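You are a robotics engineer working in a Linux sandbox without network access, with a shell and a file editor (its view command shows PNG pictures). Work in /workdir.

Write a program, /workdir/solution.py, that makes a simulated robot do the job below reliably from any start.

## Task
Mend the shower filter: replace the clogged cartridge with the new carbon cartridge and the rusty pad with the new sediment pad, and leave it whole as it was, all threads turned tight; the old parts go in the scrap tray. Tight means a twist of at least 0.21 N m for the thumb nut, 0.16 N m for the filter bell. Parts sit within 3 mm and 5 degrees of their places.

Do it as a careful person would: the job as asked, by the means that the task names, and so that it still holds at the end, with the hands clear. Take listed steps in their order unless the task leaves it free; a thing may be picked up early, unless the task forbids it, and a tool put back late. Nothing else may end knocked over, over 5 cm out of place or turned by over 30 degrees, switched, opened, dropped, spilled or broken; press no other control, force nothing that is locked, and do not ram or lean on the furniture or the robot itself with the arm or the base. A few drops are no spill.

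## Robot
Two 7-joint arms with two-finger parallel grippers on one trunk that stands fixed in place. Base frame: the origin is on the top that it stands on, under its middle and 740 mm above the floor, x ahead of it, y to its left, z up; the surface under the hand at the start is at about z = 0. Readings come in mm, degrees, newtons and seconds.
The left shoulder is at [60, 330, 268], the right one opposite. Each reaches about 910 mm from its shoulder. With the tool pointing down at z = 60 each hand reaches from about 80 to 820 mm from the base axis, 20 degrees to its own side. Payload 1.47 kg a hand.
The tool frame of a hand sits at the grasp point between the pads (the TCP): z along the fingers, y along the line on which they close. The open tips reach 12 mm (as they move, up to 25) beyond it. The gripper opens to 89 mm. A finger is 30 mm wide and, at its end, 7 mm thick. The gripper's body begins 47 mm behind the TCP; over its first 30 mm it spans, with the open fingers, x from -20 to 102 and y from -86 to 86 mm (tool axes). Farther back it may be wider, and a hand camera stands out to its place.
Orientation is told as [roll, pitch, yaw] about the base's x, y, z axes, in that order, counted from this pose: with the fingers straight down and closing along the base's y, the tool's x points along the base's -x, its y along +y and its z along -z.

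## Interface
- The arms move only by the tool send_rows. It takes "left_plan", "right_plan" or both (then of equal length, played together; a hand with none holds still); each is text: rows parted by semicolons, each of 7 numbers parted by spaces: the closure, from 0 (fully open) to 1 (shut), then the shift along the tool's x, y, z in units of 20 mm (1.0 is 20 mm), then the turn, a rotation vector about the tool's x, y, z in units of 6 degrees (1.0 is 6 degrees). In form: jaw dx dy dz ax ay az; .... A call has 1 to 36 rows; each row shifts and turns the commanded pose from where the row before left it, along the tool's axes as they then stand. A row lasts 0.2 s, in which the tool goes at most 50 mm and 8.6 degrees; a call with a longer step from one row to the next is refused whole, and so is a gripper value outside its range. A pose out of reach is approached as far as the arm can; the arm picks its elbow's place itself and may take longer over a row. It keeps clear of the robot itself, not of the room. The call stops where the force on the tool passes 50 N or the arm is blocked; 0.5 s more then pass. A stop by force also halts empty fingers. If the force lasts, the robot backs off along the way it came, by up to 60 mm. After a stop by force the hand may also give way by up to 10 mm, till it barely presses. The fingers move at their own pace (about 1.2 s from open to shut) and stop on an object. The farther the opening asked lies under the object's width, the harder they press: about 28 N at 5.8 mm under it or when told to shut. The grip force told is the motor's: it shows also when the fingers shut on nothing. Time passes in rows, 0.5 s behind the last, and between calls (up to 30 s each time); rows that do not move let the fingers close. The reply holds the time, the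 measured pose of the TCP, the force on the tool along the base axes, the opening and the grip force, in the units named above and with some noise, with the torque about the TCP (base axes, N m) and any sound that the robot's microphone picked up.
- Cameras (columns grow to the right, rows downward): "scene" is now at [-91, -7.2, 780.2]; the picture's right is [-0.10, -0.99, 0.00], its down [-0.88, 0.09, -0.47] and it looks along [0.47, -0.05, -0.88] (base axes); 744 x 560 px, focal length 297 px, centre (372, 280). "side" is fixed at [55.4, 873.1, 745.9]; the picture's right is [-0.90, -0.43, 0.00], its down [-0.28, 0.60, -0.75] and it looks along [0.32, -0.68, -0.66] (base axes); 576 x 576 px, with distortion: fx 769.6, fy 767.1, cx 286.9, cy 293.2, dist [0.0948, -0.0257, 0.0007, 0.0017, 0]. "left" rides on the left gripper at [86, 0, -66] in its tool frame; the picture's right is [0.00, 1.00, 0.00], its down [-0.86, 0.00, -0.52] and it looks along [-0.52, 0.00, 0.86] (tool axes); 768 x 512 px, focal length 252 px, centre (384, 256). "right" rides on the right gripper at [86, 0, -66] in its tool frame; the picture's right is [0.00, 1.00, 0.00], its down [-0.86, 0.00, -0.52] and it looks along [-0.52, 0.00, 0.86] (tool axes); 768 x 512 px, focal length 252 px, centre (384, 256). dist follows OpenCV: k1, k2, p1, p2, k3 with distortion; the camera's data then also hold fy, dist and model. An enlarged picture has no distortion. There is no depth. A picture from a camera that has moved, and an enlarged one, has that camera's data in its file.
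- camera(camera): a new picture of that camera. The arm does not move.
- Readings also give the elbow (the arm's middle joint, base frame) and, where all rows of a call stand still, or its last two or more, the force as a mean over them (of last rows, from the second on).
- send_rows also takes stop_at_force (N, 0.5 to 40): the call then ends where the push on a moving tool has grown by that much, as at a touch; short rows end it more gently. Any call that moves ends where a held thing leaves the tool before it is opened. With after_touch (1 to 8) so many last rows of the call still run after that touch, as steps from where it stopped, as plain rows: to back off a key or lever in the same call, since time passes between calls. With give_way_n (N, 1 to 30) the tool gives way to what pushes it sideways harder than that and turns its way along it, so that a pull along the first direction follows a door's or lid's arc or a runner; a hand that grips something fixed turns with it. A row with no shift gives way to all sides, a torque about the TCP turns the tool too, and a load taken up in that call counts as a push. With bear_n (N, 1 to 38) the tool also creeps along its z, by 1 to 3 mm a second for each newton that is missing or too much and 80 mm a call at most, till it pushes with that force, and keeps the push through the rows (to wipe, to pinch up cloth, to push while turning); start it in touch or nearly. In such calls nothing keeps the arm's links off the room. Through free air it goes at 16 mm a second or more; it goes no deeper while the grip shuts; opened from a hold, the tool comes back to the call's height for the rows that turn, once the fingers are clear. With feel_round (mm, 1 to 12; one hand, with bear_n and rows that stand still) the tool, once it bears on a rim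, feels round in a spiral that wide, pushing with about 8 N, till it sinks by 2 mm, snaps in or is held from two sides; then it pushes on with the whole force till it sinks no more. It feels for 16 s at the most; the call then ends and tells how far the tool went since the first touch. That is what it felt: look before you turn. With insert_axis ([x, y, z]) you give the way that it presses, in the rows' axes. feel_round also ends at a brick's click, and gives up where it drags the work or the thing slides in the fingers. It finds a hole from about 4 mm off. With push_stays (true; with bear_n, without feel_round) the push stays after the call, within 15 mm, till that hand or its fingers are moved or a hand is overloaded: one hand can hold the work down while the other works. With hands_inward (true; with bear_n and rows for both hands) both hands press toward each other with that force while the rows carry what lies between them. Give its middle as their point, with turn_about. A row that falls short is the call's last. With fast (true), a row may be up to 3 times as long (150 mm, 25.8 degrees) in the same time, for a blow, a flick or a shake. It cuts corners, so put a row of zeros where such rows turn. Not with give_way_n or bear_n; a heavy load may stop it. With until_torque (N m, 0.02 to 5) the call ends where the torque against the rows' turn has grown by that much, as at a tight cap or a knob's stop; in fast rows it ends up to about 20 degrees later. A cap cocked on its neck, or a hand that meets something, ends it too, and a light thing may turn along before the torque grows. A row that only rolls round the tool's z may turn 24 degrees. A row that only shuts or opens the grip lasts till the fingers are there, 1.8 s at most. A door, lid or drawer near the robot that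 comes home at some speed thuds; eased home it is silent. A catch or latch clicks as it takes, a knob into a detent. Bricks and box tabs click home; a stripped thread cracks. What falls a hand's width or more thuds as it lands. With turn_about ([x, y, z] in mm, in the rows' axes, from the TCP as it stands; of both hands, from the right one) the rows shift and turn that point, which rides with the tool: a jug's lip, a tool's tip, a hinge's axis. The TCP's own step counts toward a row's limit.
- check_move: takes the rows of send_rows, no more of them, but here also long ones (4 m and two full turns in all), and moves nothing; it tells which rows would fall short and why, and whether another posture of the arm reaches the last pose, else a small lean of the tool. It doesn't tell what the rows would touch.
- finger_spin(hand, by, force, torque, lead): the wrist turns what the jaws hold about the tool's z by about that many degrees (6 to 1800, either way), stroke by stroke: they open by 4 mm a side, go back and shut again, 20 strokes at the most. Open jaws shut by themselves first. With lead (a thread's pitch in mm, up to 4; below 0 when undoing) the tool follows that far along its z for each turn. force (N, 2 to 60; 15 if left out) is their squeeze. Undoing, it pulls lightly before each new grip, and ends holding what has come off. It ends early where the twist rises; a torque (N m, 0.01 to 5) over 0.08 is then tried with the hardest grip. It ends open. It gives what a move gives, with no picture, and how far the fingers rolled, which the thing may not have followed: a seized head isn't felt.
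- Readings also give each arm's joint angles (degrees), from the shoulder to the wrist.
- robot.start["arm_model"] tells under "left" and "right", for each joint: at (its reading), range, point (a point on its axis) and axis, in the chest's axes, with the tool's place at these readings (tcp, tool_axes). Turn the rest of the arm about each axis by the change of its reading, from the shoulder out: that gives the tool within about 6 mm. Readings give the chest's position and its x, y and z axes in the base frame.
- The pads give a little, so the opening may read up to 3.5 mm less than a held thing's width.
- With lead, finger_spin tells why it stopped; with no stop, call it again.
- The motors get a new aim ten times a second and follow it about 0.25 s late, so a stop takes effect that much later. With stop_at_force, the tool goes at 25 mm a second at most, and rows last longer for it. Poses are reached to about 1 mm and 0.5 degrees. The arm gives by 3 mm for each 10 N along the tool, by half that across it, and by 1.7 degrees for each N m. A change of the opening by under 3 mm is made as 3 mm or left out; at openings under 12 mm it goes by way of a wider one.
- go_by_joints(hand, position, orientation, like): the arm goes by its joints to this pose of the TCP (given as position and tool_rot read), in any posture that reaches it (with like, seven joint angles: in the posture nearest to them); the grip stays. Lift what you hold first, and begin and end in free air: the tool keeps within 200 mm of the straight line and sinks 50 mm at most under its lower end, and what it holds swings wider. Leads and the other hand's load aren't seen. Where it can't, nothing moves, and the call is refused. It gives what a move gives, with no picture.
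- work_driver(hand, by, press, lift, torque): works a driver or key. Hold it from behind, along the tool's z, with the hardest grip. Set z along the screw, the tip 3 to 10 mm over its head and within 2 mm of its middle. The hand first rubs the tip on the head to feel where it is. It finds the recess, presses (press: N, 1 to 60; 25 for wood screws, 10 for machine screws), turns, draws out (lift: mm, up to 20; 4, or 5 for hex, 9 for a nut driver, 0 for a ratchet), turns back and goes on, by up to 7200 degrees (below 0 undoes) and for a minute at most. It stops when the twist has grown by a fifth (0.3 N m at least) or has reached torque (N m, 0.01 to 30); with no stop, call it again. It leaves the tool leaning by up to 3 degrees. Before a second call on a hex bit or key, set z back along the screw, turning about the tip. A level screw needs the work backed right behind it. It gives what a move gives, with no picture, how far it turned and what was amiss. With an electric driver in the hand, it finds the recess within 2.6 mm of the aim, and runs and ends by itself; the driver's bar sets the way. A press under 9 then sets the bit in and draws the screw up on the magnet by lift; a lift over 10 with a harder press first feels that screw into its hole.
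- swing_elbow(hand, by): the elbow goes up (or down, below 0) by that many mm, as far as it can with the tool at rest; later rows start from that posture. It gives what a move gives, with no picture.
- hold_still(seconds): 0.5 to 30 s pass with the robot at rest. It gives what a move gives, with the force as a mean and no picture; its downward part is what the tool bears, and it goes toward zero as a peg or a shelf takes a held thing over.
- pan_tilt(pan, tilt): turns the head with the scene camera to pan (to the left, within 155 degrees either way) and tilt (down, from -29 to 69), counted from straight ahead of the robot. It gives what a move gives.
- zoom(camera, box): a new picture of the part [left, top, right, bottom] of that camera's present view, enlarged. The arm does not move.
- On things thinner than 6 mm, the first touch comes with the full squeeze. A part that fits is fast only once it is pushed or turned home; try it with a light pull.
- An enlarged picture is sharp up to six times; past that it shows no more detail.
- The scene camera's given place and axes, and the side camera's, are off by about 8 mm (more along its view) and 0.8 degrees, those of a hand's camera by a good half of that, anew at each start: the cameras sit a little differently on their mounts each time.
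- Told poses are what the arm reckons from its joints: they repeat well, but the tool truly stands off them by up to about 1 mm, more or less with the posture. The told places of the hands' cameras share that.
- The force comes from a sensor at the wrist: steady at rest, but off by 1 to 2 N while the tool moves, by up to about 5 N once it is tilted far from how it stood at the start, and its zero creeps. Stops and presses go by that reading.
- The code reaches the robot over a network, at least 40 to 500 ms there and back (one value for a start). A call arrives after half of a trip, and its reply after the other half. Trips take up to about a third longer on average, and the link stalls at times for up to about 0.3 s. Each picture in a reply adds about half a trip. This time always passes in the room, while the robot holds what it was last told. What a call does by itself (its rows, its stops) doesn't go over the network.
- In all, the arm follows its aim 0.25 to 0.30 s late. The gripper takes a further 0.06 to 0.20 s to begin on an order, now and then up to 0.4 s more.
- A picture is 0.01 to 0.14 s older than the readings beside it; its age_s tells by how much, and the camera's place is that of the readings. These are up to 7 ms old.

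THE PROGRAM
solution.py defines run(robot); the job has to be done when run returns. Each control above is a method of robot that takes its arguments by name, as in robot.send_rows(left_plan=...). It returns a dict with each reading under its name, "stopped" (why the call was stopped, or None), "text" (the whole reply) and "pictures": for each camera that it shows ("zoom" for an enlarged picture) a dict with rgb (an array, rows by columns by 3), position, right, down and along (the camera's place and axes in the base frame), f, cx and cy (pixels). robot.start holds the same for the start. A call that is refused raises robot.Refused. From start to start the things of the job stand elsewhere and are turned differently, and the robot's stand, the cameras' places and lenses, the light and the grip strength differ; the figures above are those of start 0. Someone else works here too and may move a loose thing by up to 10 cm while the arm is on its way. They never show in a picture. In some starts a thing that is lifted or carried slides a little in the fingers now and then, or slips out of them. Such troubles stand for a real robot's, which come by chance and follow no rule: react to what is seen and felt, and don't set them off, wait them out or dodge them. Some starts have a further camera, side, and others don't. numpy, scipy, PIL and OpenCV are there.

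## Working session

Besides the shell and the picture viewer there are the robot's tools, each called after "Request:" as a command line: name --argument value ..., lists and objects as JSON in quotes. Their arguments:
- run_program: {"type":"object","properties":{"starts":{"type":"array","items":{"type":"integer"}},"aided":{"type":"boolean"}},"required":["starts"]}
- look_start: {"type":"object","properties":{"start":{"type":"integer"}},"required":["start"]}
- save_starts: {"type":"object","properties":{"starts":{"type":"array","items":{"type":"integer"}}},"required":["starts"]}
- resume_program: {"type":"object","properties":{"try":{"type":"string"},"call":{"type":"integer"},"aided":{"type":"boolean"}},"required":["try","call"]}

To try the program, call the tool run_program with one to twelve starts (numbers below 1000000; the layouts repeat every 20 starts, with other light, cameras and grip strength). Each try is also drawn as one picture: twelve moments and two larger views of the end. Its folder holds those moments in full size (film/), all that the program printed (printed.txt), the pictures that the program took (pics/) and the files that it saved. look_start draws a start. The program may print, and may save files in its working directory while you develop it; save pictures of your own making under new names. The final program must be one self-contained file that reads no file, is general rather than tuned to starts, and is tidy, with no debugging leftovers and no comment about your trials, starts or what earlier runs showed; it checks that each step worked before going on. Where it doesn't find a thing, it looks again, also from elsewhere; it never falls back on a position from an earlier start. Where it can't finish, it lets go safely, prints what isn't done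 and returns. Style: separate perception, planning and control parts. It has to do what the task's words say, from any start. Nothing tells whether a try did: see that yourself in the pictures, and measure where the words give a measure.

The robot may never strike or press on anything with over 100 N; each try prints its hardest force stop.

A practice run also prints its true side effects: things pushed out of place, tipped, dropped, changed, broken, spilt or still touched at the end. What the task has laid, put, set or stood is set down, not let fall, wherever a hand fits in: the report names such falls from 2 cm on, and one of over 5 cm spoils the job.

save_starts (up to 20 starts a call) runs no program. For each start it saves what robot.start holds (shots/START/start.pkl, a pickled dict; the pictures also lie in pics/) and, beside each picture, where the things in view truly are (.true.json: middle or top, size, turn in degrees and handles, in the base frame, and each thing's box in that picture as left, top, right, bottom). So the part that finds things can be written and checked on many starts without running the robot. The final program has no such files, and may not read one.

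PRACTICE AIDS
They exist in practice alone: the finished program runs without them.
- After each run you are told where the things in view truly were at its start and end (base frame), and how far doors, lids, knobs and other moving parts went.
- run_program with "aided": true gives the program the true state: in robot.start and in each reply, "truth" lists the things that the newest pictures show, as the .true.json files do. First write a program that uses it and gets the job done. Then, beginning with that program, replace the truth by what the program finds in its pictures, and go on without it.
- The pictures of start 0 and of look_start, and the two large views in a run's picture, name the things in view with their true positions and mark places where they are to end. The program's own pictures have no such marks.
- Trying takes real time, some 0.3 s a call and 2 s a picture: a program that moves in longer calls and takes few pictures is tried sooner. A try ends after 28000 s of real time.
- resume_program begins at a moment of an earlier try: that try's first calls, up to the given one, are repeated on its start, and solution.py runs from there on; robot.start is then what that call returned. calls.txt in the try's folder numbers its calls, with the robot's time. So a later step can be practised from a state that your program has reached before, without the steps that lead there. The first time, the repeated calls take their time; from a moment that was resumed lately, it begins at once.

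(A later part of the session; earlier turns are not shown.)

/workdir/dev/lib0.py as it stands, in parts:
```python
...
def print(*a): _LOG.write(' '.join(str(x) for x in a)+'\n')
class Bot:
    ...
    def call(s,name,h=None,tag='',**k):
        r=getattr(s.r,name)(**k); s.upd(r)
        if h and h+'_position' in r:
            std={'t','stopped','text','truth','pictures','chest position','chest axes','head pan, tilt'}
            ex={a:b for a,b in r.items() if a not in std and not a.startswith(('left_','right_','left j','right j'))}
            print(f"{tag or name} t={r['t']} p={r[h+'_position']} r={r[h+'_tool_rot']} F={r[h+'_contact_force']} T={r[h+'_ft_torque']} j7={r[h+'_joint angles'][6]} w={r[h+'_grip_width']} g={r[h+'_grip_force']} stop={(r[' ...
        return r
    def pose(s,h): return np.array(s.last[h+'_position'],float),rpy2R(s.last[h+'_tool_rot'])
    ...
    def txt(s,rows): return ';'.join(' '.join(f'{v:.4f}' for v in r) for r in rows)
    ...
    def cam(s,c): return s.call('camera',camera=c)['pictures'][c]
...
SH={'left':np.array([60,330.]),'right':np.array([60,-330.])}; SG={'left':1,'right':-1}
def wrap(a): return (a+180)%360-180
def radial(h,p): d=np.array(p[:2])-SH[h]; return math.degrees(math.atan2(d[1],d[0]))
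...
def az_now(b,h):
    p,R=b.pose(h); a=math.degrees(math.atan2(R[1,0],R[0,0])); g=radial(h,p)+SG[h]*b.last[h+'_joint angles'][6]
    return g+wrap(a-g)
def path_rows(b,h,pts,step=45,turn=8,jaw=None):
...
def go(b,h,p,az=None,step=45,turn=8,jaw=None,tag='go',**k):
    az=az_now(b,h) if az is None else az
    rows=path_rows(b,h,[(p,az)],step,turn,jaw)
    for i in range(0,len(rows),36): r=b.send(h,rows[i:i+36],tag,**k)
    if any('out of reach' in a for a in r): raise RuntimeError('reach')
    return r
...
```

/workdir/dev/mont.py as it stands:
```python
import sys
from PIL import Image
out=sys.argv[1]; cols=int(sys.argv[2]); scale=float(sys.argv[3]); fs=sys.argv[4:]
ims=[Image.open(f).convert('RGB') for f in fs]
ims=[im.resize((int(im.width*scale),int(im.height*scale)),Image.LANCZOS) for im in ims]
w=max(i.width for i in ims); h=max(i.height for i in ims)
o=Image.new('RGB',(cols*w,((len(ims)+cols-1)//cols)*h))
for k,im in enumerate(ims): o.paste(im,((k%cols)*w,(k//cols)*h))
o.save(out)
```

View /workdir/v/b.png

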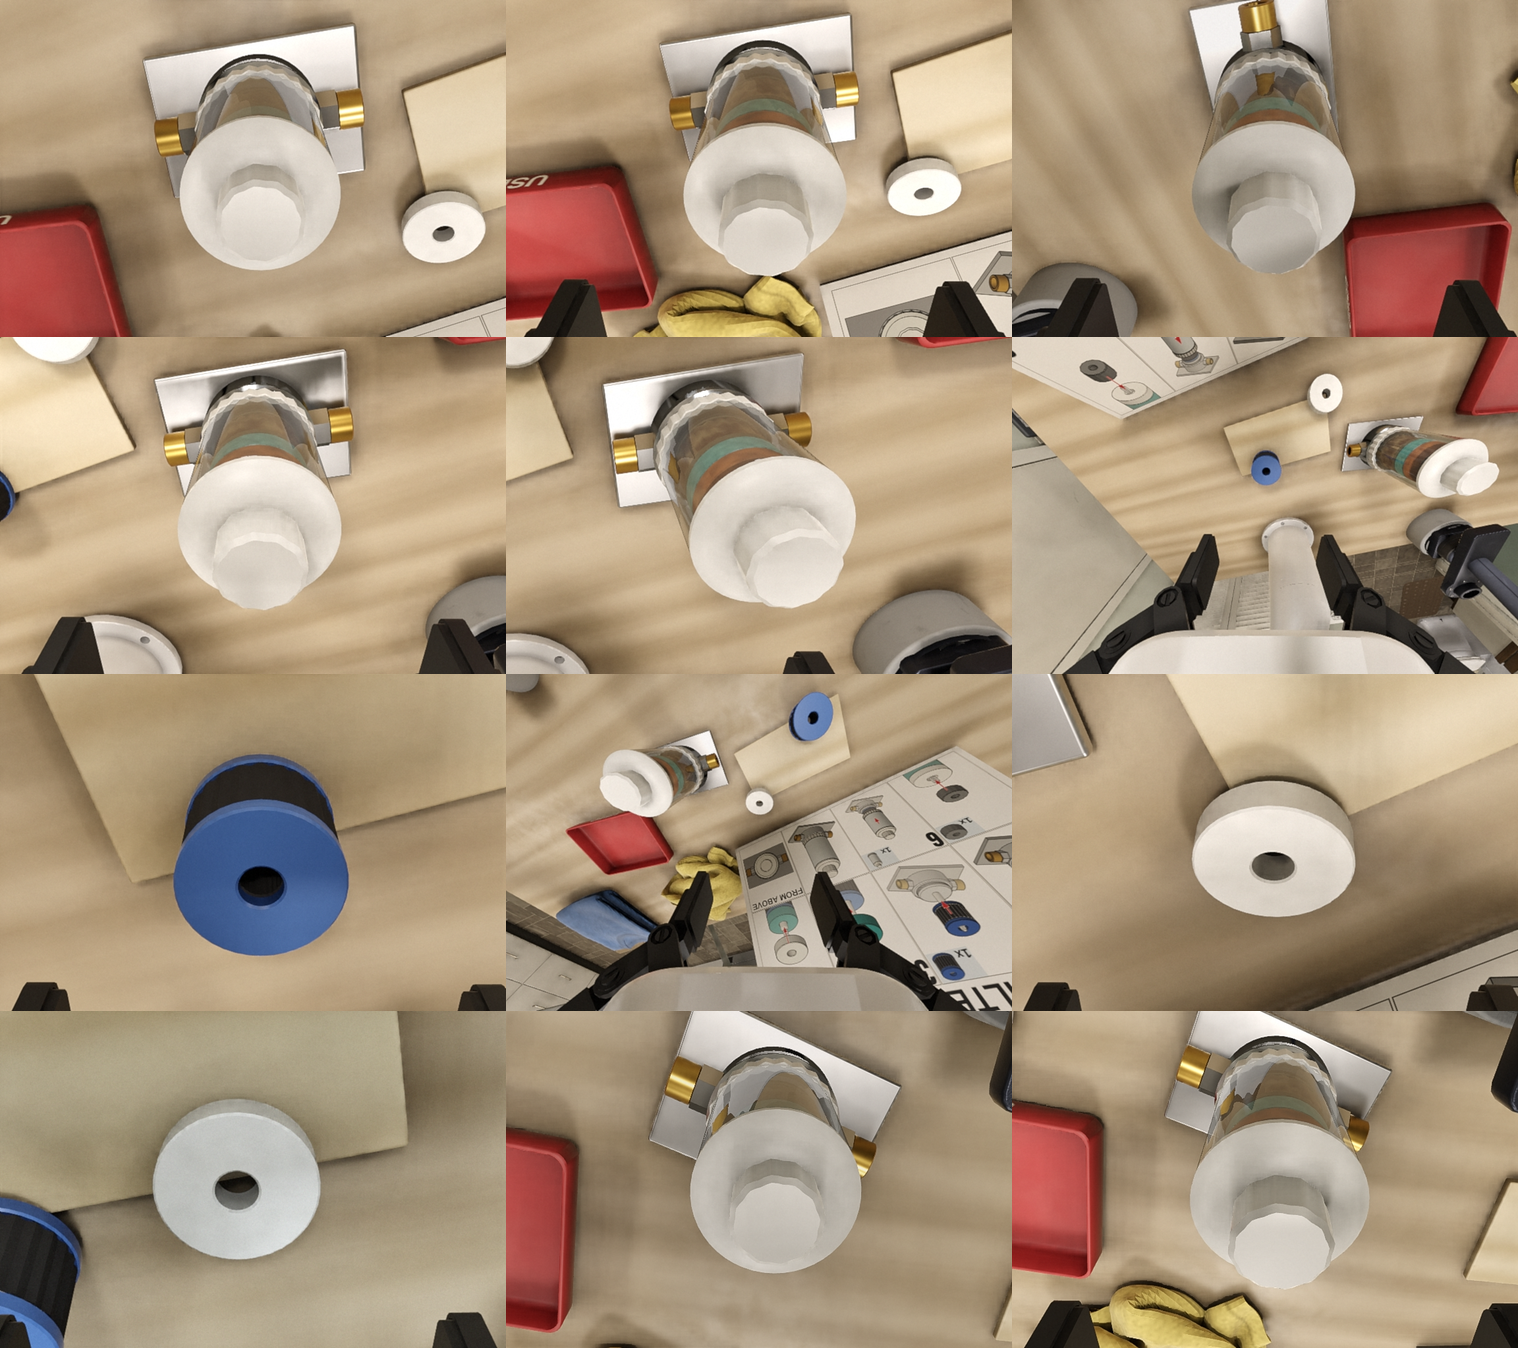

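```bash
cd /workdir && R=runs/006_start0/pics; python3 dev/mont.py v/c.png 4 0.5 runs/005_start0/pics/098_right.png $R/103_right.png $R/108_right.png $R/109_zoom.png $R/172_right.png $R/173_zoom.png $R/178_right.png $R/183_right.png $R/184_zoom.png $R/188_right.png $R/194_right.png $R/199_right.png $R/204_zoom.png $R/207_right.png $R/213_right.png $R/218_right.png $R/223_zoom.png $R/228_right.png $R/238_right.png $R/244_zoom.png;  R=runs/008_start0/pics; python3 dev/mont.py v/d.png 4 0.5 runs/007_start0/pics/2{50,55,58,62}_zoom.png $R/268_zoom.png $R/269_right.png $R/274_zoom.png $R/275_right.png $R/284_zoom.png $R/290_zoom.png $R/291_right.png $R/300_zoom.png $R/307_zoom.png $R/308_right.png $R/316_zoom.png $R/323_zoom.png $R/324_right.png runs/009_start0/pics/39{2_right,3_zoom,9_right}.png
```

```text
(no output)
```

View /workdir/v/c.png

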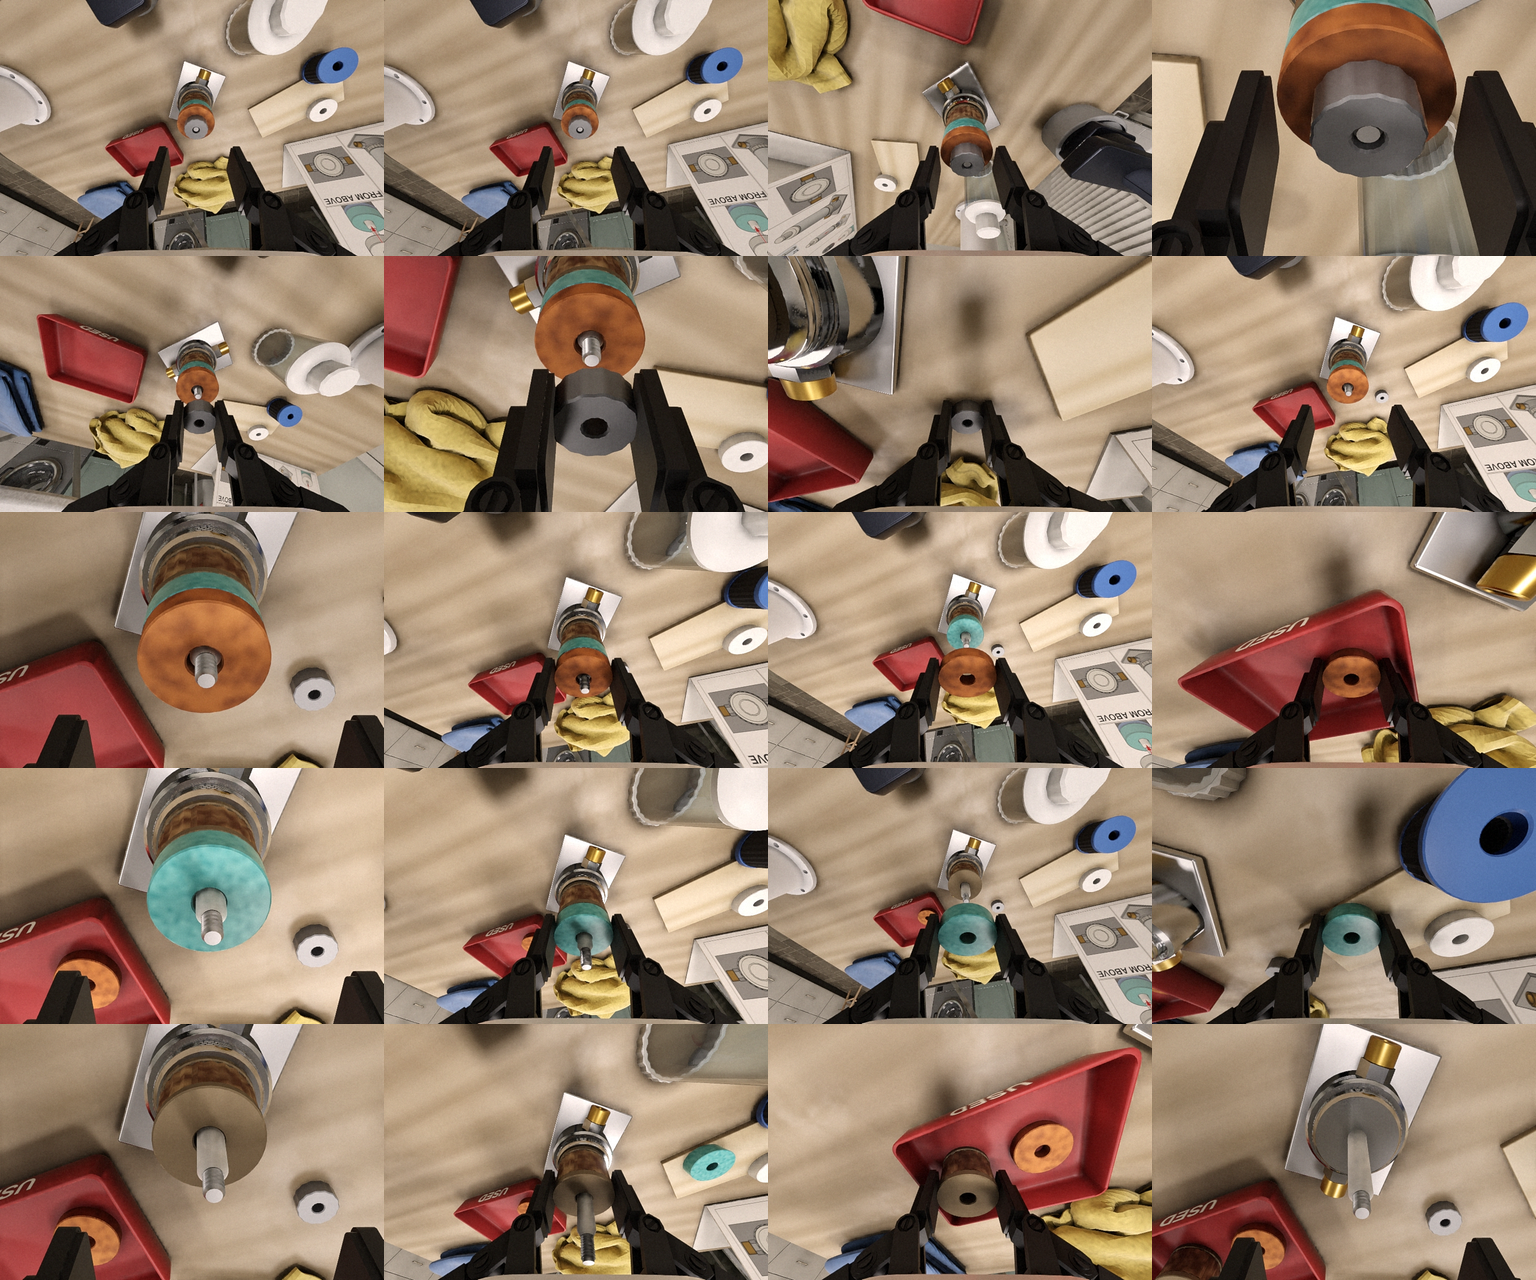

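View /workdir/v/d.png

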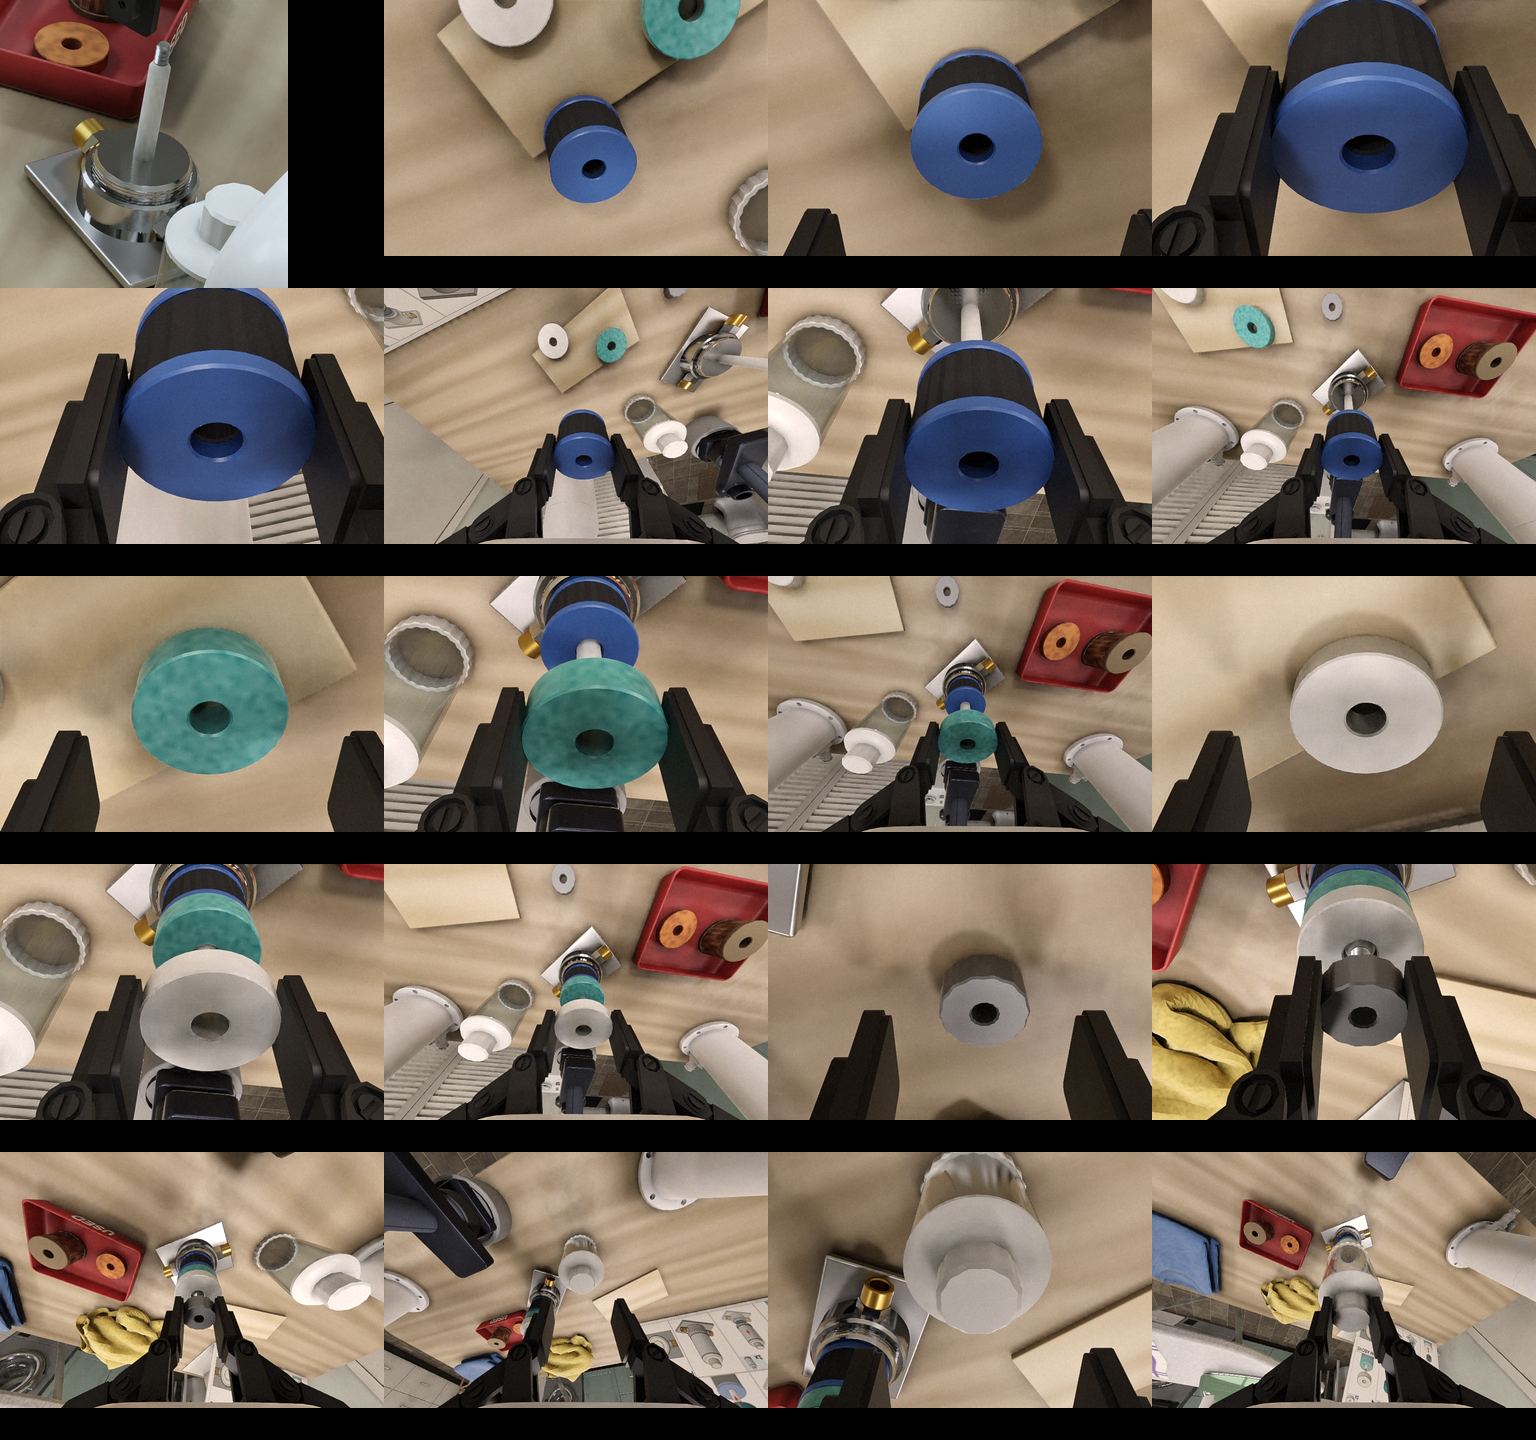

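```bash
cd /workdir && python3 -c "
import pickle,pprint
s=pickle.load(open('shots/0/start.pkl','rb'))
pprint.pprint(s['arm_model'],width=200,compact=True)
print([k for k in s])
print(s['text'][:1500])
"; python3 - <<'E'
import json,math
for i in range(20):
    T={}
    import glob
    for f in glob.glob(f'/workdir/shots/{i}/pics/*.true.json'):
        for t in json.load(open(f))['things']: T[t['name']]=t
    o=[]
    for n in ('filter head','new carbon cartridge','new sediment pad','scrap tray'):
        c=T[n]['centre']; o.append(f"({c[0]:.0f},{c[1]:.0f}) t{T[n]['tilt']:2d} L{math.hypot(c[0]-60,c[1]-330):.0f} R{math.hypot(c[0]-60,c[1]+330):.0f}")
    l=T['shower filter leaflet']; print(i,' | '.join(o),'| leaf',l['centre'][:2],l['yaw'], 'tray yaw',T['scrap tray']['yaw'])
E
```

```text
{'left': {'at': [60.3, -24.33, -21.62, 114.95, -8.74, 87.85, -139.24],
          'axis': [[0.0, 0.0, -1.0], [0.8686, 0.4955, 0.0], [0.2042, -0.3579, -0.9112], [0.6411, 0.7523, -0.1518], [-0.7569, 0.6525, 0.0371], [0.6529, 0.7574, 0.0], [-0.0003, 0.0003, 1.0]],
          'point': [[60.0, 330.0, 0.0], [60.0, 330.0, 0.0], [0.2, 434.9, 267.0], [39.0, 405.8, 287.1], [308.1, 189.4, 351.0], [308.1, 189.4, 351.0], [365.7, 139.7, 254.0]],
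          'range': [[-175.0, 175.0], [-116.0, 118.0], [-175.0, 175.0], [-3.0, 181.0], [-175.0, 175.0], [-95.0, 178.0], [-175.0, 175.0]],
          'slides': [False, False, False, False, False, False, False],
          'tcp': [365.7, 139.7, 104.2],
          'tool_axes': [[-1.0, 0.0001, -0.0003], [0.0001, 1.0, -0.0003], [0.0003, -0.0003, -1.0]]},
 'right': {'at': [61.71, -26.75, -24.01, 124.44, -10.59, 80.3, -138.16],
           'axis': [[0.0, 0.0, 1.0], [-0.8805, 0.474, 0.0], [-0.2133, -0.3963, 0.893], [-0.6321, 0.753, 0.1832], [0.7351, 0.6574, -0.1659], [-0.6664, 0.7456, 0.0019], [0.0006, 0.0032, -1.0]],
           'point': [[60.0, -330.0, 0.0], [60.0, -330.0, 0.0], [-2.5, -446.1, 261.7], [36.6, -418.5, 283.3], [307.4, -195.7, 301.5], [307.4, -195.7, 301.5], [364.1, -144.7, 204.7]],
           'range': [[-175.0, 175.0], [-116.0, 118.0], [-175.0, 175.0], [-3.0, 181.0], [-175.0, 175.0], [-95.0, 178.0], [-175.0, 175.0]],
           'slides': [False, False, False, False, False, False, False],
           'tcp': [364.2, -144.3, 54.9],
           'tool_axes': [[-1.0, 0.0009, -0.0006], [0.0009, 1.0, 0.0032], [0.0006, 0.0032, -1.0]]}}
['stopped', 'text', 't', 'left_position', 'left_tool_rot', 'left_contact_force', 'left_ft_torque', 'left_grip_width', 'left_grip_force', 'left_joint angles', 'left_elbow', 'right_position', 'right_tool_rot', 'right_contact_force', 'right_ft_torque', 'right_grip_width', 'right_grip_force', 'right_joint angles', 'right_elbow', 'chest position', 'chest axes', 'head pan, tilt', 'pictures', 'arm_model']
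t: 0.0
left_position: [365.6, 139.8, 372.2]
left_tool_rot: [0.0, 0.0, 0.0]
left_contact_force: [0.1, -0.1, 0.0]
left_ft_torque: [0.02, 0.01, 0.0]
left_grip_width: 88.7
left_grip_force: 0.1
left_joint angles: [60.3, -24.3, -21.6, 114.9, -8.7, 87.8, -139.2]
left_elbow: [39.0, 406.0, 555.2]
right_position: [364.3, -144.3, 322.8]
right_tool_rot: [0.2, 0.0, 0.0]
right_contact_force: [0.0, 0.0, 0.0]
right_ft_torque: [-0.01, 0.0, 0.0]
right_grip_width: 88.7
right_grip_force: 0.2
right_joint angles: [61.7, -26.7, -24.0, 124.4, -10.6, 80.3, -138.2]
right_elbow: [36.9, -418.9, 550.9]
chest position: [-0.0, -0.0, 268.0]
chest axes: [[1.0, 0.0004, 0.0], [-0.0004, 1.0, 0.0], [0.0, 0.0, 1.0]]
head pan, tilt: [-6.0, 61.9]
0 (205,23) t 0 L340 R382 | (231,246) t16 L191 R601 | (322,256) t 0 L272 R642 | (285,-145) t 0 L526 R291 | leaf [509.0, 392.0] -93.0 tray yaw -90.0
1 (191,174) t 0 L204 R521 | (238,472) t 0 L228 R822 | (259,381) t 0 L205 R738 | (276,1) t 0 L394 R395 | leaf [491.0, 556.0] -93.0 tray yaw -92.0
2 (171,-7) t 0 L355 R342 | (188,243) t13 L155 R587 | (283,197) t 0 L260 R572 | (232,-168) t 0 L527 R236 | leaf [455.0, 247.0] -90.0 tray yaw -90.0
3 (214,71) t 0 L301 R430 | (231,350) t13 L172 R701 | (311,275) t 0 L257 R655 | (285,-95) t 0 L481 R325 | leaf [467.0, 351.0] -91.0 tray yaw -90.0Traceback (most recent call last):
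  File "<stdin>", line 9, in <module>
KeyError: 'scrap tray'
```

```bash
cd /workdir && cat > dev/fk.py <<'E'
import pickle, numpy as np
from scipy.spatial.transform import Rotation as Rot
from scipy.optimize import least_squares
M=pickle.load(open('/workdir/shots/0/start.pkl','rb'))['arm_model']
def fk(h,q):
    m=M[h]; R=np.eye(3); t=np.zeros(3); pts=[]
    for a,p,q0,qi in zip(m['axis'],m['point'],m['at'],q):
        a=np.array(a); p=np.array(p); pts.append(R@p+t+[0,0,268])
        Ri=Rot.from_rotvec(a/np.linalg.norm(a)*np.radians(qi-q0)).as_matrix()
        t=R@(p-Ri@p)+t; R=R@Ri
    return R@m['tcp']+t+[0,0,268],R@np.array(m['tool_axes']).T,pts
def ik(h,p,R,q0,fix=0):
    def f(q):
        a,b,_=fk(h,q); return np.r_[a-p,100*Rot.from_matrix(R.T@b).as_rotvec(),q[fix]-q0[fix]]
    return least_squares(f,q0).x
if __name__=='__main__':
    from numpy import round as r
    def Raz(az): return Rot.from_euler('z',az-180,degrees=True).as_matrix()@np.diag([-1.,1,-1])
    for p,az,q0 in (([250,560,420],-70,[15,-45,-35,112,-25,106,-88]),([250,600,440],55,[60,-45,-90,112,-40,90,0]),([250,600,440],55,[90,-45,-130,90,-40,90,0]),([60,650,440],90,[-90,-20,0,112,0,110,0]),([-50,630,440],110,[-110,-20,0,112,0,110,0]),([220,0,400],180,[60,-20,0,112,0,110,-120])):
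        q=ik('left',np.array(p,float),Raz(az),np.array(q0,float)); a,b,pts=fk('left',q); print(r(q,1),r(a),'elbow',r(pts[3]),'wrist',r(pts[4]))
E
python3 dev/fk.py
```

```text
[ 15.  -45.4 -35.1 112.  -25.2 106.1 -88.7] [250. 560. 420.] elbow [-105.  405.  504.] wrist [178. 536. 667.]
[ 60.  -68.9 -36.2  98.1 -50.  134.   60.6] [250. 600. 440.] elbow [-42. 569. 413.] wrist [174. 607. 687.]
[  90.    27.4 -156.6  104.9   10.7  100.4  -12. ] [250. 600. 440.] elbow [ 81. 238. 550.] wrist [220. 530. 687.]
[-90.  -26.   -0.  106.6  -0.   99.4  -0. ] [ 60. 650. 440.] elbow [ 60. 249. 554.] wrist [ 60. 574. 687.]
[-1.100e+02 -2.610e+01 -1.000e-01  1.067e+02 -0.000e+00  9.940e+01
 -1.000e-01] [-50. 630. 440.] elbow [ 88. 253. 554.] wrist [-24. 559. 687.]
[  60.   -19.8    3.2  108.5    1.1   91.3 -117. ] [220.   0. 400.] elbow [ 32. 372. 561.] wrist [186.  68. 647.]
```

```bash
cd /workdir && cat > dev/e8.py <<'E'
import re
def run(robot):
    b=Bot(robot)
    def joints(h,p,az,like):
        try: b.call('go_by_joints',h,hand=h,position=list(p),orientation=[0,0,wrap(az-180)],like=like); print('   joints',b.last[h+'_joint angles'])
        except robot.Refused as e: print('REFUSED',e)
    def scan(h,X):
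        out=''
        for sgn in (1,-1):
            g=radial(h,X); p,R=b.pose(h); rows=[]
            pts=[([X[0],X[1],240],g+(az_now(b,h)-radial(h,p))/2),([X[0],X[1],240],g)]+[(X,g+sgn*15*i) for i in range(11)]
            rows=path_rows(b,h,pts,step=1000,turn=170,jaw=0.22)
            r=robot.check_move(**{h+'_plan':b.txt(rows)})
            t=r.get(h+' hand would fall short','')
            bad={int(x) for m in re.findall(r'rows? ([\d, ]+)',t) for x in re.findall(r'\d+',m)}
            s=''.join('x' if i+1 in bad else '.' for i in range(2,13))
            out=s if sgn==1 else s[::-1]+'|'+out
            why=t
        print(h,X,'rad',round(g),'r',round(np.linalg.norm(np.array(X[:2])-SH[h])),out,why[:150])
    for h in ('left','right'):
        p=b.pose(h)[0]; go(b,h,[p[0],p[1],420])
    parks={'A':([250,560,420],-70,[15,-45,-35,112,-25,106,-89]),'B':([250,600,440],55,[60,-69,-36,98,-50,134,60]),'C':([60,650,440],90,[-90,-26,0,107,0,99,0]),'D':([100,680,440],0,[-83,-15,0,107,0,99,-83])}
    near=[[136,194,28],[181,260,28],[192,276,28],[167,240,28],[231,350,28],[229,335,28],[246,341,28],[259,381,28],[120,130,28]]
    for k in 'ABC':
        p,az,like=parks[k]; print('PARK',k); joints('left',p,az,like)
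        if k=='A': joints('right',[300,-100,400],44,[44,-20,0,108,0,91,0])
        b.cam('scene')
        for X in near: scan('right',X)
    joints('right',[250,-560,420],70,[15,-45,-35,112,-25,106,-89]); joints('left',[300,100,400],-44,[44,-20,0,108,0,91,0]); b.cam('scene')
    for X in near+[[191,174,93],[191,174,143],[191,174,295],[107,0,93],[107,0,143],[107,-114,143],[200,-307,33],[200,-270,33],[230,-230,33],[60,150,140],[100,-150,140],[40,-170,140]]: scan('left',X)
E
cat dev/lib0.py dev/e8.py > solution.py
```

```text
(no output)
```

Request:
run_program --starts '[0]'

```text
start 0: the program ran to its end; ended at 33 s after 108 calls; force stops 0; side effects: none; picture: runs/011_start0/film.png
truly, at the start (base frame, mm): filter head middle [205.0, 23.0, 64.0], turned -45.0 degrees; new carbon cartridge middle [231.0, 246.0, 27.0], turned -54.0 degrees; mineral ring middle [205.0, 23.0, 96.0], turned -45.0 degrees; new sediment pad middle [322.0, 256.0, 14.0], turned 78.0 degrees; thumb nut middle [205.0, 23.0, 123.0], turned -45.0 degrees; filter bell middle [205.0, 23.0, 102.0], turned -45.0 degrees; clogged cartridge middle [205.0, 23.0, 67.0], turned -45.0 degrees; rusty pad middle [205.0, 23.0, 110.0], turned -45.0 degrees; scrap top [285.0, -145.0, 4.0], turned -90.0 degrees; scrap tray middle [285.0, -145.0, 15.0], turned -90.0 degrees; yellow t-shirt middle [470.0, -46.0, 28.0], its own corners (two of the hem, then the upper outer ends) [[407.0, -28.0, 2.0], [436.0, -115.0, 2.0], [466.0, -142.0, 1.0], [426.0, 36.0, 1.0]], the middle of its top edge [570.0, -67.0, 2.0], 20% lying open; spares board middle [294.0, 211.0, 4.0], turned -77.0 degrees; folded blue t-shirt middle [467.0, -375.0, 31.0], turned -89.0 degrees; folded blue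 t-shirt middle [477.0, -370.0, 10.0], turned -91.0 degrees; shower filter leaflet middle [509.0, 392.0, 133.0], turned -93.0 degrees
truly, at the end (base frame, mm): filter head middle [205.0, 23.0, 64.0], turned -45.0 degrees; new carbon cartridge middle [231.0, 246.0, 27.0], turned -54.0 degrees; mineral ring middle [205.0, 23.0, 96.0], turned -45.0 degrees; new sediment pad middle [322.0, 256.0, 14.0], turned 78.0 degrees; thumb nut middle [205.0, 23.0, 123.0], turned -45.0 degrees; filter bell middle [205.0, 23.0, 102.0], turned -45.0 degrees; clogged cartridge middle [205.0, 23.0, 67.0], turned -45.0 degrees; rusty pad middle [205.0, 23.0, 110.0], turned -45.0 degrees; scrap top [285.0, -145.0, 4.0], turned -90.0 degrees; spares board middle [294.0, 211.0, 4.0], turned -77.0 degrees; yellow t-shirt middle [470.0, -46.0, 28.0], its own corners (two of the hem, then the upper outer ends) [[407.0, -28.0, 2.0], [436.0, -115.0, 2.0], [466.0, -142.0, 1.0], [426.0, 36.0, 1.0]], the middle of its top edge [570.0, -67.0, 2.0], 20% lying open
```

```bash
cd /workdir && cut -c1-260 runs/011_start0/log.txt; python3 dev/mont.py v/a.png 2 0.8 runs/011_start0/pics/0[0-9][1-9]_scene.png runs/011_start0/pics/0[1-9]0_scene.png 2>/dev/null; ls runs/011_start0/pics
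```

```text
go t=1.0 p=[365.5,139.0,419.7] r=[0.0,0.0,0.0] F=[0.3,0.4,0.2] T=[-0.06,0.05,0.0] j7=-139.9 w=88.7 g=0.0 stop= 
go t=2.3 p=[363.7,-144.1,419.8] r=[0.2,-0.1,0.0] F=[0.1,0.4,-0.5] T=[-0.06,0.02,0.0] j7=-139.6 w=88.7 g=0.0 stop= 
PARK A
go_by_joints t=4.8 p=[251.2,559.3,420.4] r=[-0.1,0.0,109.9] F=[0.1,0.4,0.1] T=[-0.06,0.01,0.0] j7=-89.9 w=88.7 g=0.1 stop= 
   joints [13.0, -44.4, -34.3, 112.1, -24.2, 105.4, -89.9]
go_by_joints t=8.3 p=[300.0,-100.1,399.8] r=[0.0,0.2,-136.1] F=[-0.3,0.1,0.0] T=[-0.02,-0.04,0.0] j7=-1.2 w=88.7 g=0.0 stop= 
   joints [40.8, -26.4, 2.1, 113.9, 0.9, 92.3, -1.2]
right [136, 194, 28] rad 82 r 529 xxxxxxxxxxx|xxxxxxxxxxx row 1, 2, 3, 4, 5, 6, 7, 8, 9, 10, 11, 12, 13 (row 1: the arm would meet the other arm; short by 9.0 mm and 1.0 degrees; another posture of the arm re
right [181, 260, 28] rad 78 r 602 xxxxxxxxxxx|xxxxxxxxxxx row 1, 2, 3, 4, 5, 6, 7, 8, 9, 10, 11, 12, 13 (row 1: the arm would meet the other arm; short by 9.0 mm and 1.0 degrees; another posture of the arm re
right [192, 276, 28] rad 78 r 620 xxxxxxxxxxx|xxxxxxxxxxx row 3, 4, 5, 6, 7, 8, 9, 10, 11, 12, 13 (row 3: the arm would meet the other arm; short by 205.0 mm and 0.0 degrees; another posture of the arm reache
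right [167, 240, 28] rad 79 r 580 xxxxxxxxxxx|xxxxxxxxxxx row 1, 2, 3, 4, 5, 6, 7, 8, 9, 10, 11, 12, 13 (row 1: the arm would meet the other arm; short by 12.0 mm and 1.0 degrees; another posture of the arm r
right [231, 350, 28] rad 76 r 701 ...........|......xxxxx row 1, 2 (row 1: the arm is stretched; short by 18.0 mm and 1.0 degrees; another posture of the arm reaches the last pose)
right [229, 335, 28] rad 76 r 686 ...........|.xxxxxxxxxx 
right [246, 341, 28] rad 75 r 696 ...........|........... row 1, 2 (row 1: the arm is stretched; short by 12.0 mm and 1.0 degrees; another posture of the arm reaches the last pose)
right [259, 381, 28] rad 74 r 738 xxxxxxxxxxx|xxxxxxxxxxx row 1, 2, 3, 4, 5, 6, 7, 8, 9, 10, 11, 12, 13 (row 1: the arm is stretched; short by 66.0 mm and 4.0 degrees; no clear posture reaches the last pose f
right [120, 130, 28] rad 83 r 464 ...........|........... 
PARK B
go_by_joints t=14.6 p=[249.7,599.4,440.1] r=[-0.2,0.0,-125.0] F=[0.0,-0.1,0.4] T=[0.01,-0.01,0.0] j7=46.2 w=88.7 g=0.0 stop= 
   joints [40.5, -55.2, -42.2, 100.9, -39.4, 119.5, 46.2]
right [136, 194, 28] rad 82 r 529 xxxxxxx....|.xxxxxxxxxx row 7, 8, 9, 10, 11, 12, 13 (row 7: the arm would meet the robot's body; short by 0.0 mm and 16.0 degrees; another posture of the arm reaches the last
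right [181, 260, 28] rad 78 r 602 xxxxxxxxxxx|xxxxxxxxxxx row 3, 4, 5, 6, 7, 8, 9, 10, 11, 12, 13 (row 3: the arm would meet the other arm; short by 197.0 mm and 0.0 degrees; another posture of the arm reache
right [192, 276, 28] rad 78 r 620 xxxxxxxxxxx|xxxxxxxxxxx row 1, 2, 3, 4, 5, 6, 7, 8, 9, 10, 11, 12, 13 (row 1: the arm would meet the other arm; short by 4.0 mm and 0.0 degrees; another posture of the arm re
right [167, 240, 28] rad 79 r 580 xxxxxxxxxxx|xxxxxxxxxxx row 3, 4, 5, 6, 7, 8, 9, 10, 11, 12, 13 (row 3: the arm would meet the other arm; short by 191.0 mm and 0.0 degrees; another posture of the arm reache
right [231, 350, 28] rad 76 r 701 ...........|.......xxxx row 1, 2 (row 1: the arm is stretched; short by 20.0 mm and 1.0 degrees; another posture of the arm reaches the last pose)
right [229, 335, 28] rad 76 r 686 ...........|......xxxxx 
right [246, 341, 28] rad 75 r 696 ...........|........... row 1, 2 (row 1: the arm is stretched; short by 13.0 mm and 1.0 degrees; another posture of the arm reaches the last pose)
right [259, 381, 28] rad 74 r 738 xxxxxxxxxxx|xxxxxxxxxxx row 1, 2, 3, 4, 5, 6, 7, 8, 9, 10, 11, 12, 13 (row 1: the arm is stretched; short by 67.0 mm and 4.0 degrees; no clear posture reaches the last pose f
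right [120, 130, 28] rad 83 r 464 ...........|........... 
PARK C
go_by_joints t=20.0 p=[60.0,649.9,440.1] r=[0.0,-0.1,-90.0] F=[-0.1,0.2,-0.2] T=[-0.03,-0.02,0.0] j7=-0.4 w=88.7 g=0.1 stop= 
   joints [-91.3, -25.9, 0.9, 106.5, 0.4, 99.5, -0.4]
right [136, 194, 28] rad 82 r 529 xxxxxxxxxxx|xxxxxxxxxxx row 1, 2, 3, 4, 5, 6, 7, 8, 9, 10, 11, 12, 13 (row 1: the arm would meet the other arm; short by 68.0 mm and 7.0 degrees; another posture of the arm r
right [181, 260, 28] rad 78 r 602 xxxxxxxxxxx|xxxxxxxxxxx row 1, 2, 3, 4, 5, 6, 7, 8, 9, 10, 11, 12, 13 (row 1: the arm would meet the other arm; short by 94.0 mm and 8.0 degrees; no clear posture reaches the
right [192, 276, 28] rad 78 r 620 xxxxxxxxxxx|xxxxxxxxxxx row 1, 2, 3, 4, 5, 6, 7, 8, 9, 10, 11, 12, 13 (row 1: the arm would meet the other arm; short by 112.0 mm and 9.0 degrees; no clear posture reaches th
right [167, 240, 28] rad 79 r 580 xxxxxxxxxxx|xxxxxxxxxxx row 1, 2, 3, 4, 5, 6, 7, 8, 9, 10, 11, 12, 13 (row 1: the arm would meet the other arm; short by 70.0 mm and 6.0 degrees; no clear posture reaches the
right [231, 350, 28] rad 76 r 701 xxxxxxxxxxx|xxxxxxxxxxx row 1, 2, 3, 4, 5, 6, 7, 8, 9, 10, 11, 12, 13 (row 1: the arm would meet the other arm; short by 163.0 mm and 11.0 degrees; no clear posture reaches t
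right [229, 335, 28] rad 76 r 686 xxxxxxxxxxx|xxxxxxxxxxx row 1, 2, 3, 4, 5, 6, 7, 8, 9, 10, 11, 12, 13 (row 1: the arm would meet the other arm; short by 151.0 mm and 11.0 degrees; no clear posture reaches t
right [246, 341, 28] rad 75 r 696 xxxxxxxxxxx|xxxxxxxxxxx row 1, 2, 3, 4, 5, 6, 7, 8, 9, 10, 11, 12, 13 (row 1: the arm would meet the other arm; short by 137.0 mm and 9.0 degrees; no clear posture reaches th
right [259, 381, 28] rad 74 r 738 xxxxxxxxxxx|xxxxxxxxxxx row 1, 2, 3, 4, 5, 6, 7, 8, 9, 10, 11, 12, 13 (row 1: the arm would meet the other arm; short by 129.0 mm and 8.0 degrees; no clear posture reaches th
right [120, 130, 28] rad 83 r 464 ..........x|x.......... row 1, 2, 3 (row 1: the arm would meet the other arm; short by 33.0 mm and 4.0 degrees; another posture of the arm reaches the last pose)
go_by_joints t=24.7 p=[249.8,-560.5,420.0] r=[-0.1,-0.1,-110.1] F=[0.2,0.1,-0.3] T=[-0.02,0.03,0.0] j7=-89.3 w=88.7 g=0.0 stop= 
   joints [14.0, -44.8, -34.8, 112.0, -24.8, 105.8, -89.3]
go_by_joints t=28.3 p=[299.6,99.4,400.0] r=[-0.3,0.0,136.1] F=[0.1,0.2,0.0] T=[-0.03,0.02,0.0] j7=-0.4 w=88.7 g=0.0 stop= 
   joints [42.2, -26.2, 1.3, 113.6, 0.3, 92.6, -0.4]
left [136, 194, 28] rad -61 r 156 xxxxxxxxxxx|xxxxxxxxxxx row 3, 4, 5, 6, 7, 8, 9, 10, 11, 12, 13 (row 3: joint 2, 4 at its end (1 is at the shoulder); short by 48.0 mm and 0.0 degrees; another posture of the
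left [181, 260, 28] rad -30 r 140 xxxxxxxxxxx|xxxxxxxxxxx row 3, 4, 5, 6, 7, 8, 9, 10, 11, 12, 13 (row 3: joint 2, 4 at its end (1 is at the shoulder); short by 71.0 mm and 0.0 degrees; no clear posture reach
left [192, 276, 28] rad -22 r 143 xxxxxxxxxxx|xxxxxxxxxxx row 3, 4, 5, 6, 7, 8, 9, 10, 11, 12, 13 (row 3: joint 2, 4 at its end (1 is at the shoulder); short by 65.0 mm and 0.0 degrees; no clear posture reach
left [167, 240, 28] rad -40 r 140 xxxxxxxxxxx|xxxxxxxxxxx row 3, 4, 5, 6, 7, 8, 9, 10, 11, 12, 13 (row 3: joint 2, 4 at its end (1 is at the shoulder); short by 71.0 mm and 0.0 degrees; no clear posture reach
left [231, 350, 28] rad 7 r 172 xxxxxxxxxxx|xxxxxxxxxxx row 3, 4, 5, 6, 7, 8, 9, 10, 11, 12, 13 (row 3: the arm would meet the robot's body; short by 6.0 mm and 0.0 degrees; another posture of the arm reach
left [229, 335, 28] rad 2 r 169 xxxxxxxxxxx|xxxxxxxxxxx row 3, 4, 5, 6, 7, 8, 9, 10, 11, 12, 13 (row 3: joint 2, 4 at its end (1 is at the shoulder); short by 12.0 mm and 0.0 degrees; another posture of the
left [246, 341, 28] rad 3 r 186 ...........|..........x 
left [259, 381, 28] rad 14 r 205 ...........|........... 
left [120, 130, 28] rad -73 r 209 ...........|........... 
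left [191, 174, 93] rad -50 r 204 ...........|........... 
left [191, 174, 143] rad -50 r 204 ...........|........... 
left [191, 174, 295] rad -50 r 204 ...........|........... 
left [107, 0, 93] rad -82 r 333 xxxx.......|........... row 10, 11, 12, 13 (row 10: the arm would meet the robot's body; short by 0.0 mm and 17.0 degrees; another posture of the arm reaches the last pose)
left [107, 0, 143] rad -82 r 333 ...........|........... 
left [107, -114, 143] rad -84 r 446 xxxxxxxxx..|........... row 5, 6, 7, 8, 9, 10, 11, 12, 13 (row 5: the arm would meet the other arm; short by 0.0 mm and 11.0 degrees; another posture of the arm reaches the l
left [200, -307, 33] rad -78 r 652 xxxxxxxxxxx|xxxxxxxxxxx row 1, 2, 3, 4, 5, 6, 7, 8, 9, 10, 11, 12, 13 (row 1: the arm would meet the other arm; short by 6.0 mm and 0.0 degrees; no clear posture reaches the 
left [200, -270, 33] rad -77 r 616 xxxxxxxxxxx|xxxxxxxxxxx row 3, 4, 5, 6, 7, 8, 9, 10, 11, 12, 13 (row 3: the arm would meet the other arm; short by 173.0 mm and 0.0 degrees; no clear posture reaches the last
left [230, -230, 33] rad -73 r 585 ...........|........... 
left [60, 150, 140] rad -90 r 180 ...........|........... 
left [100, -150, 140] rad -85 r 482 xxxxxxxxxxx|xx......... row 3, 4, 5, 6, 7, 8, 9, 10, 11, 12, 13 (row 3: the arm would meet the other arm; short by 78.0 mm and 0.0 degrees; another posture of the arm reaches
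left [40, -170, 140] rad -92 r 500 xxxxxxxxxxx|xxxxxxxxxxx row 1, 2, 3, 4, 5, 6, 7, 8, 9, 10, 11, 12, 13 (row 1: the arm would meet the other arm; short by 40.0 mm and 5.0 degrees; no clear posture reaches the
000_left.json
000_left.png
000_right.json
000_right.png
000_scene.json
000_scene.png
000_side.json
000_side.png
006_scene.json
006_scene.png
027_scene.json
027_scene.png
048_scene.json
048_scene.png
070_scene.json
070_scene.png
```

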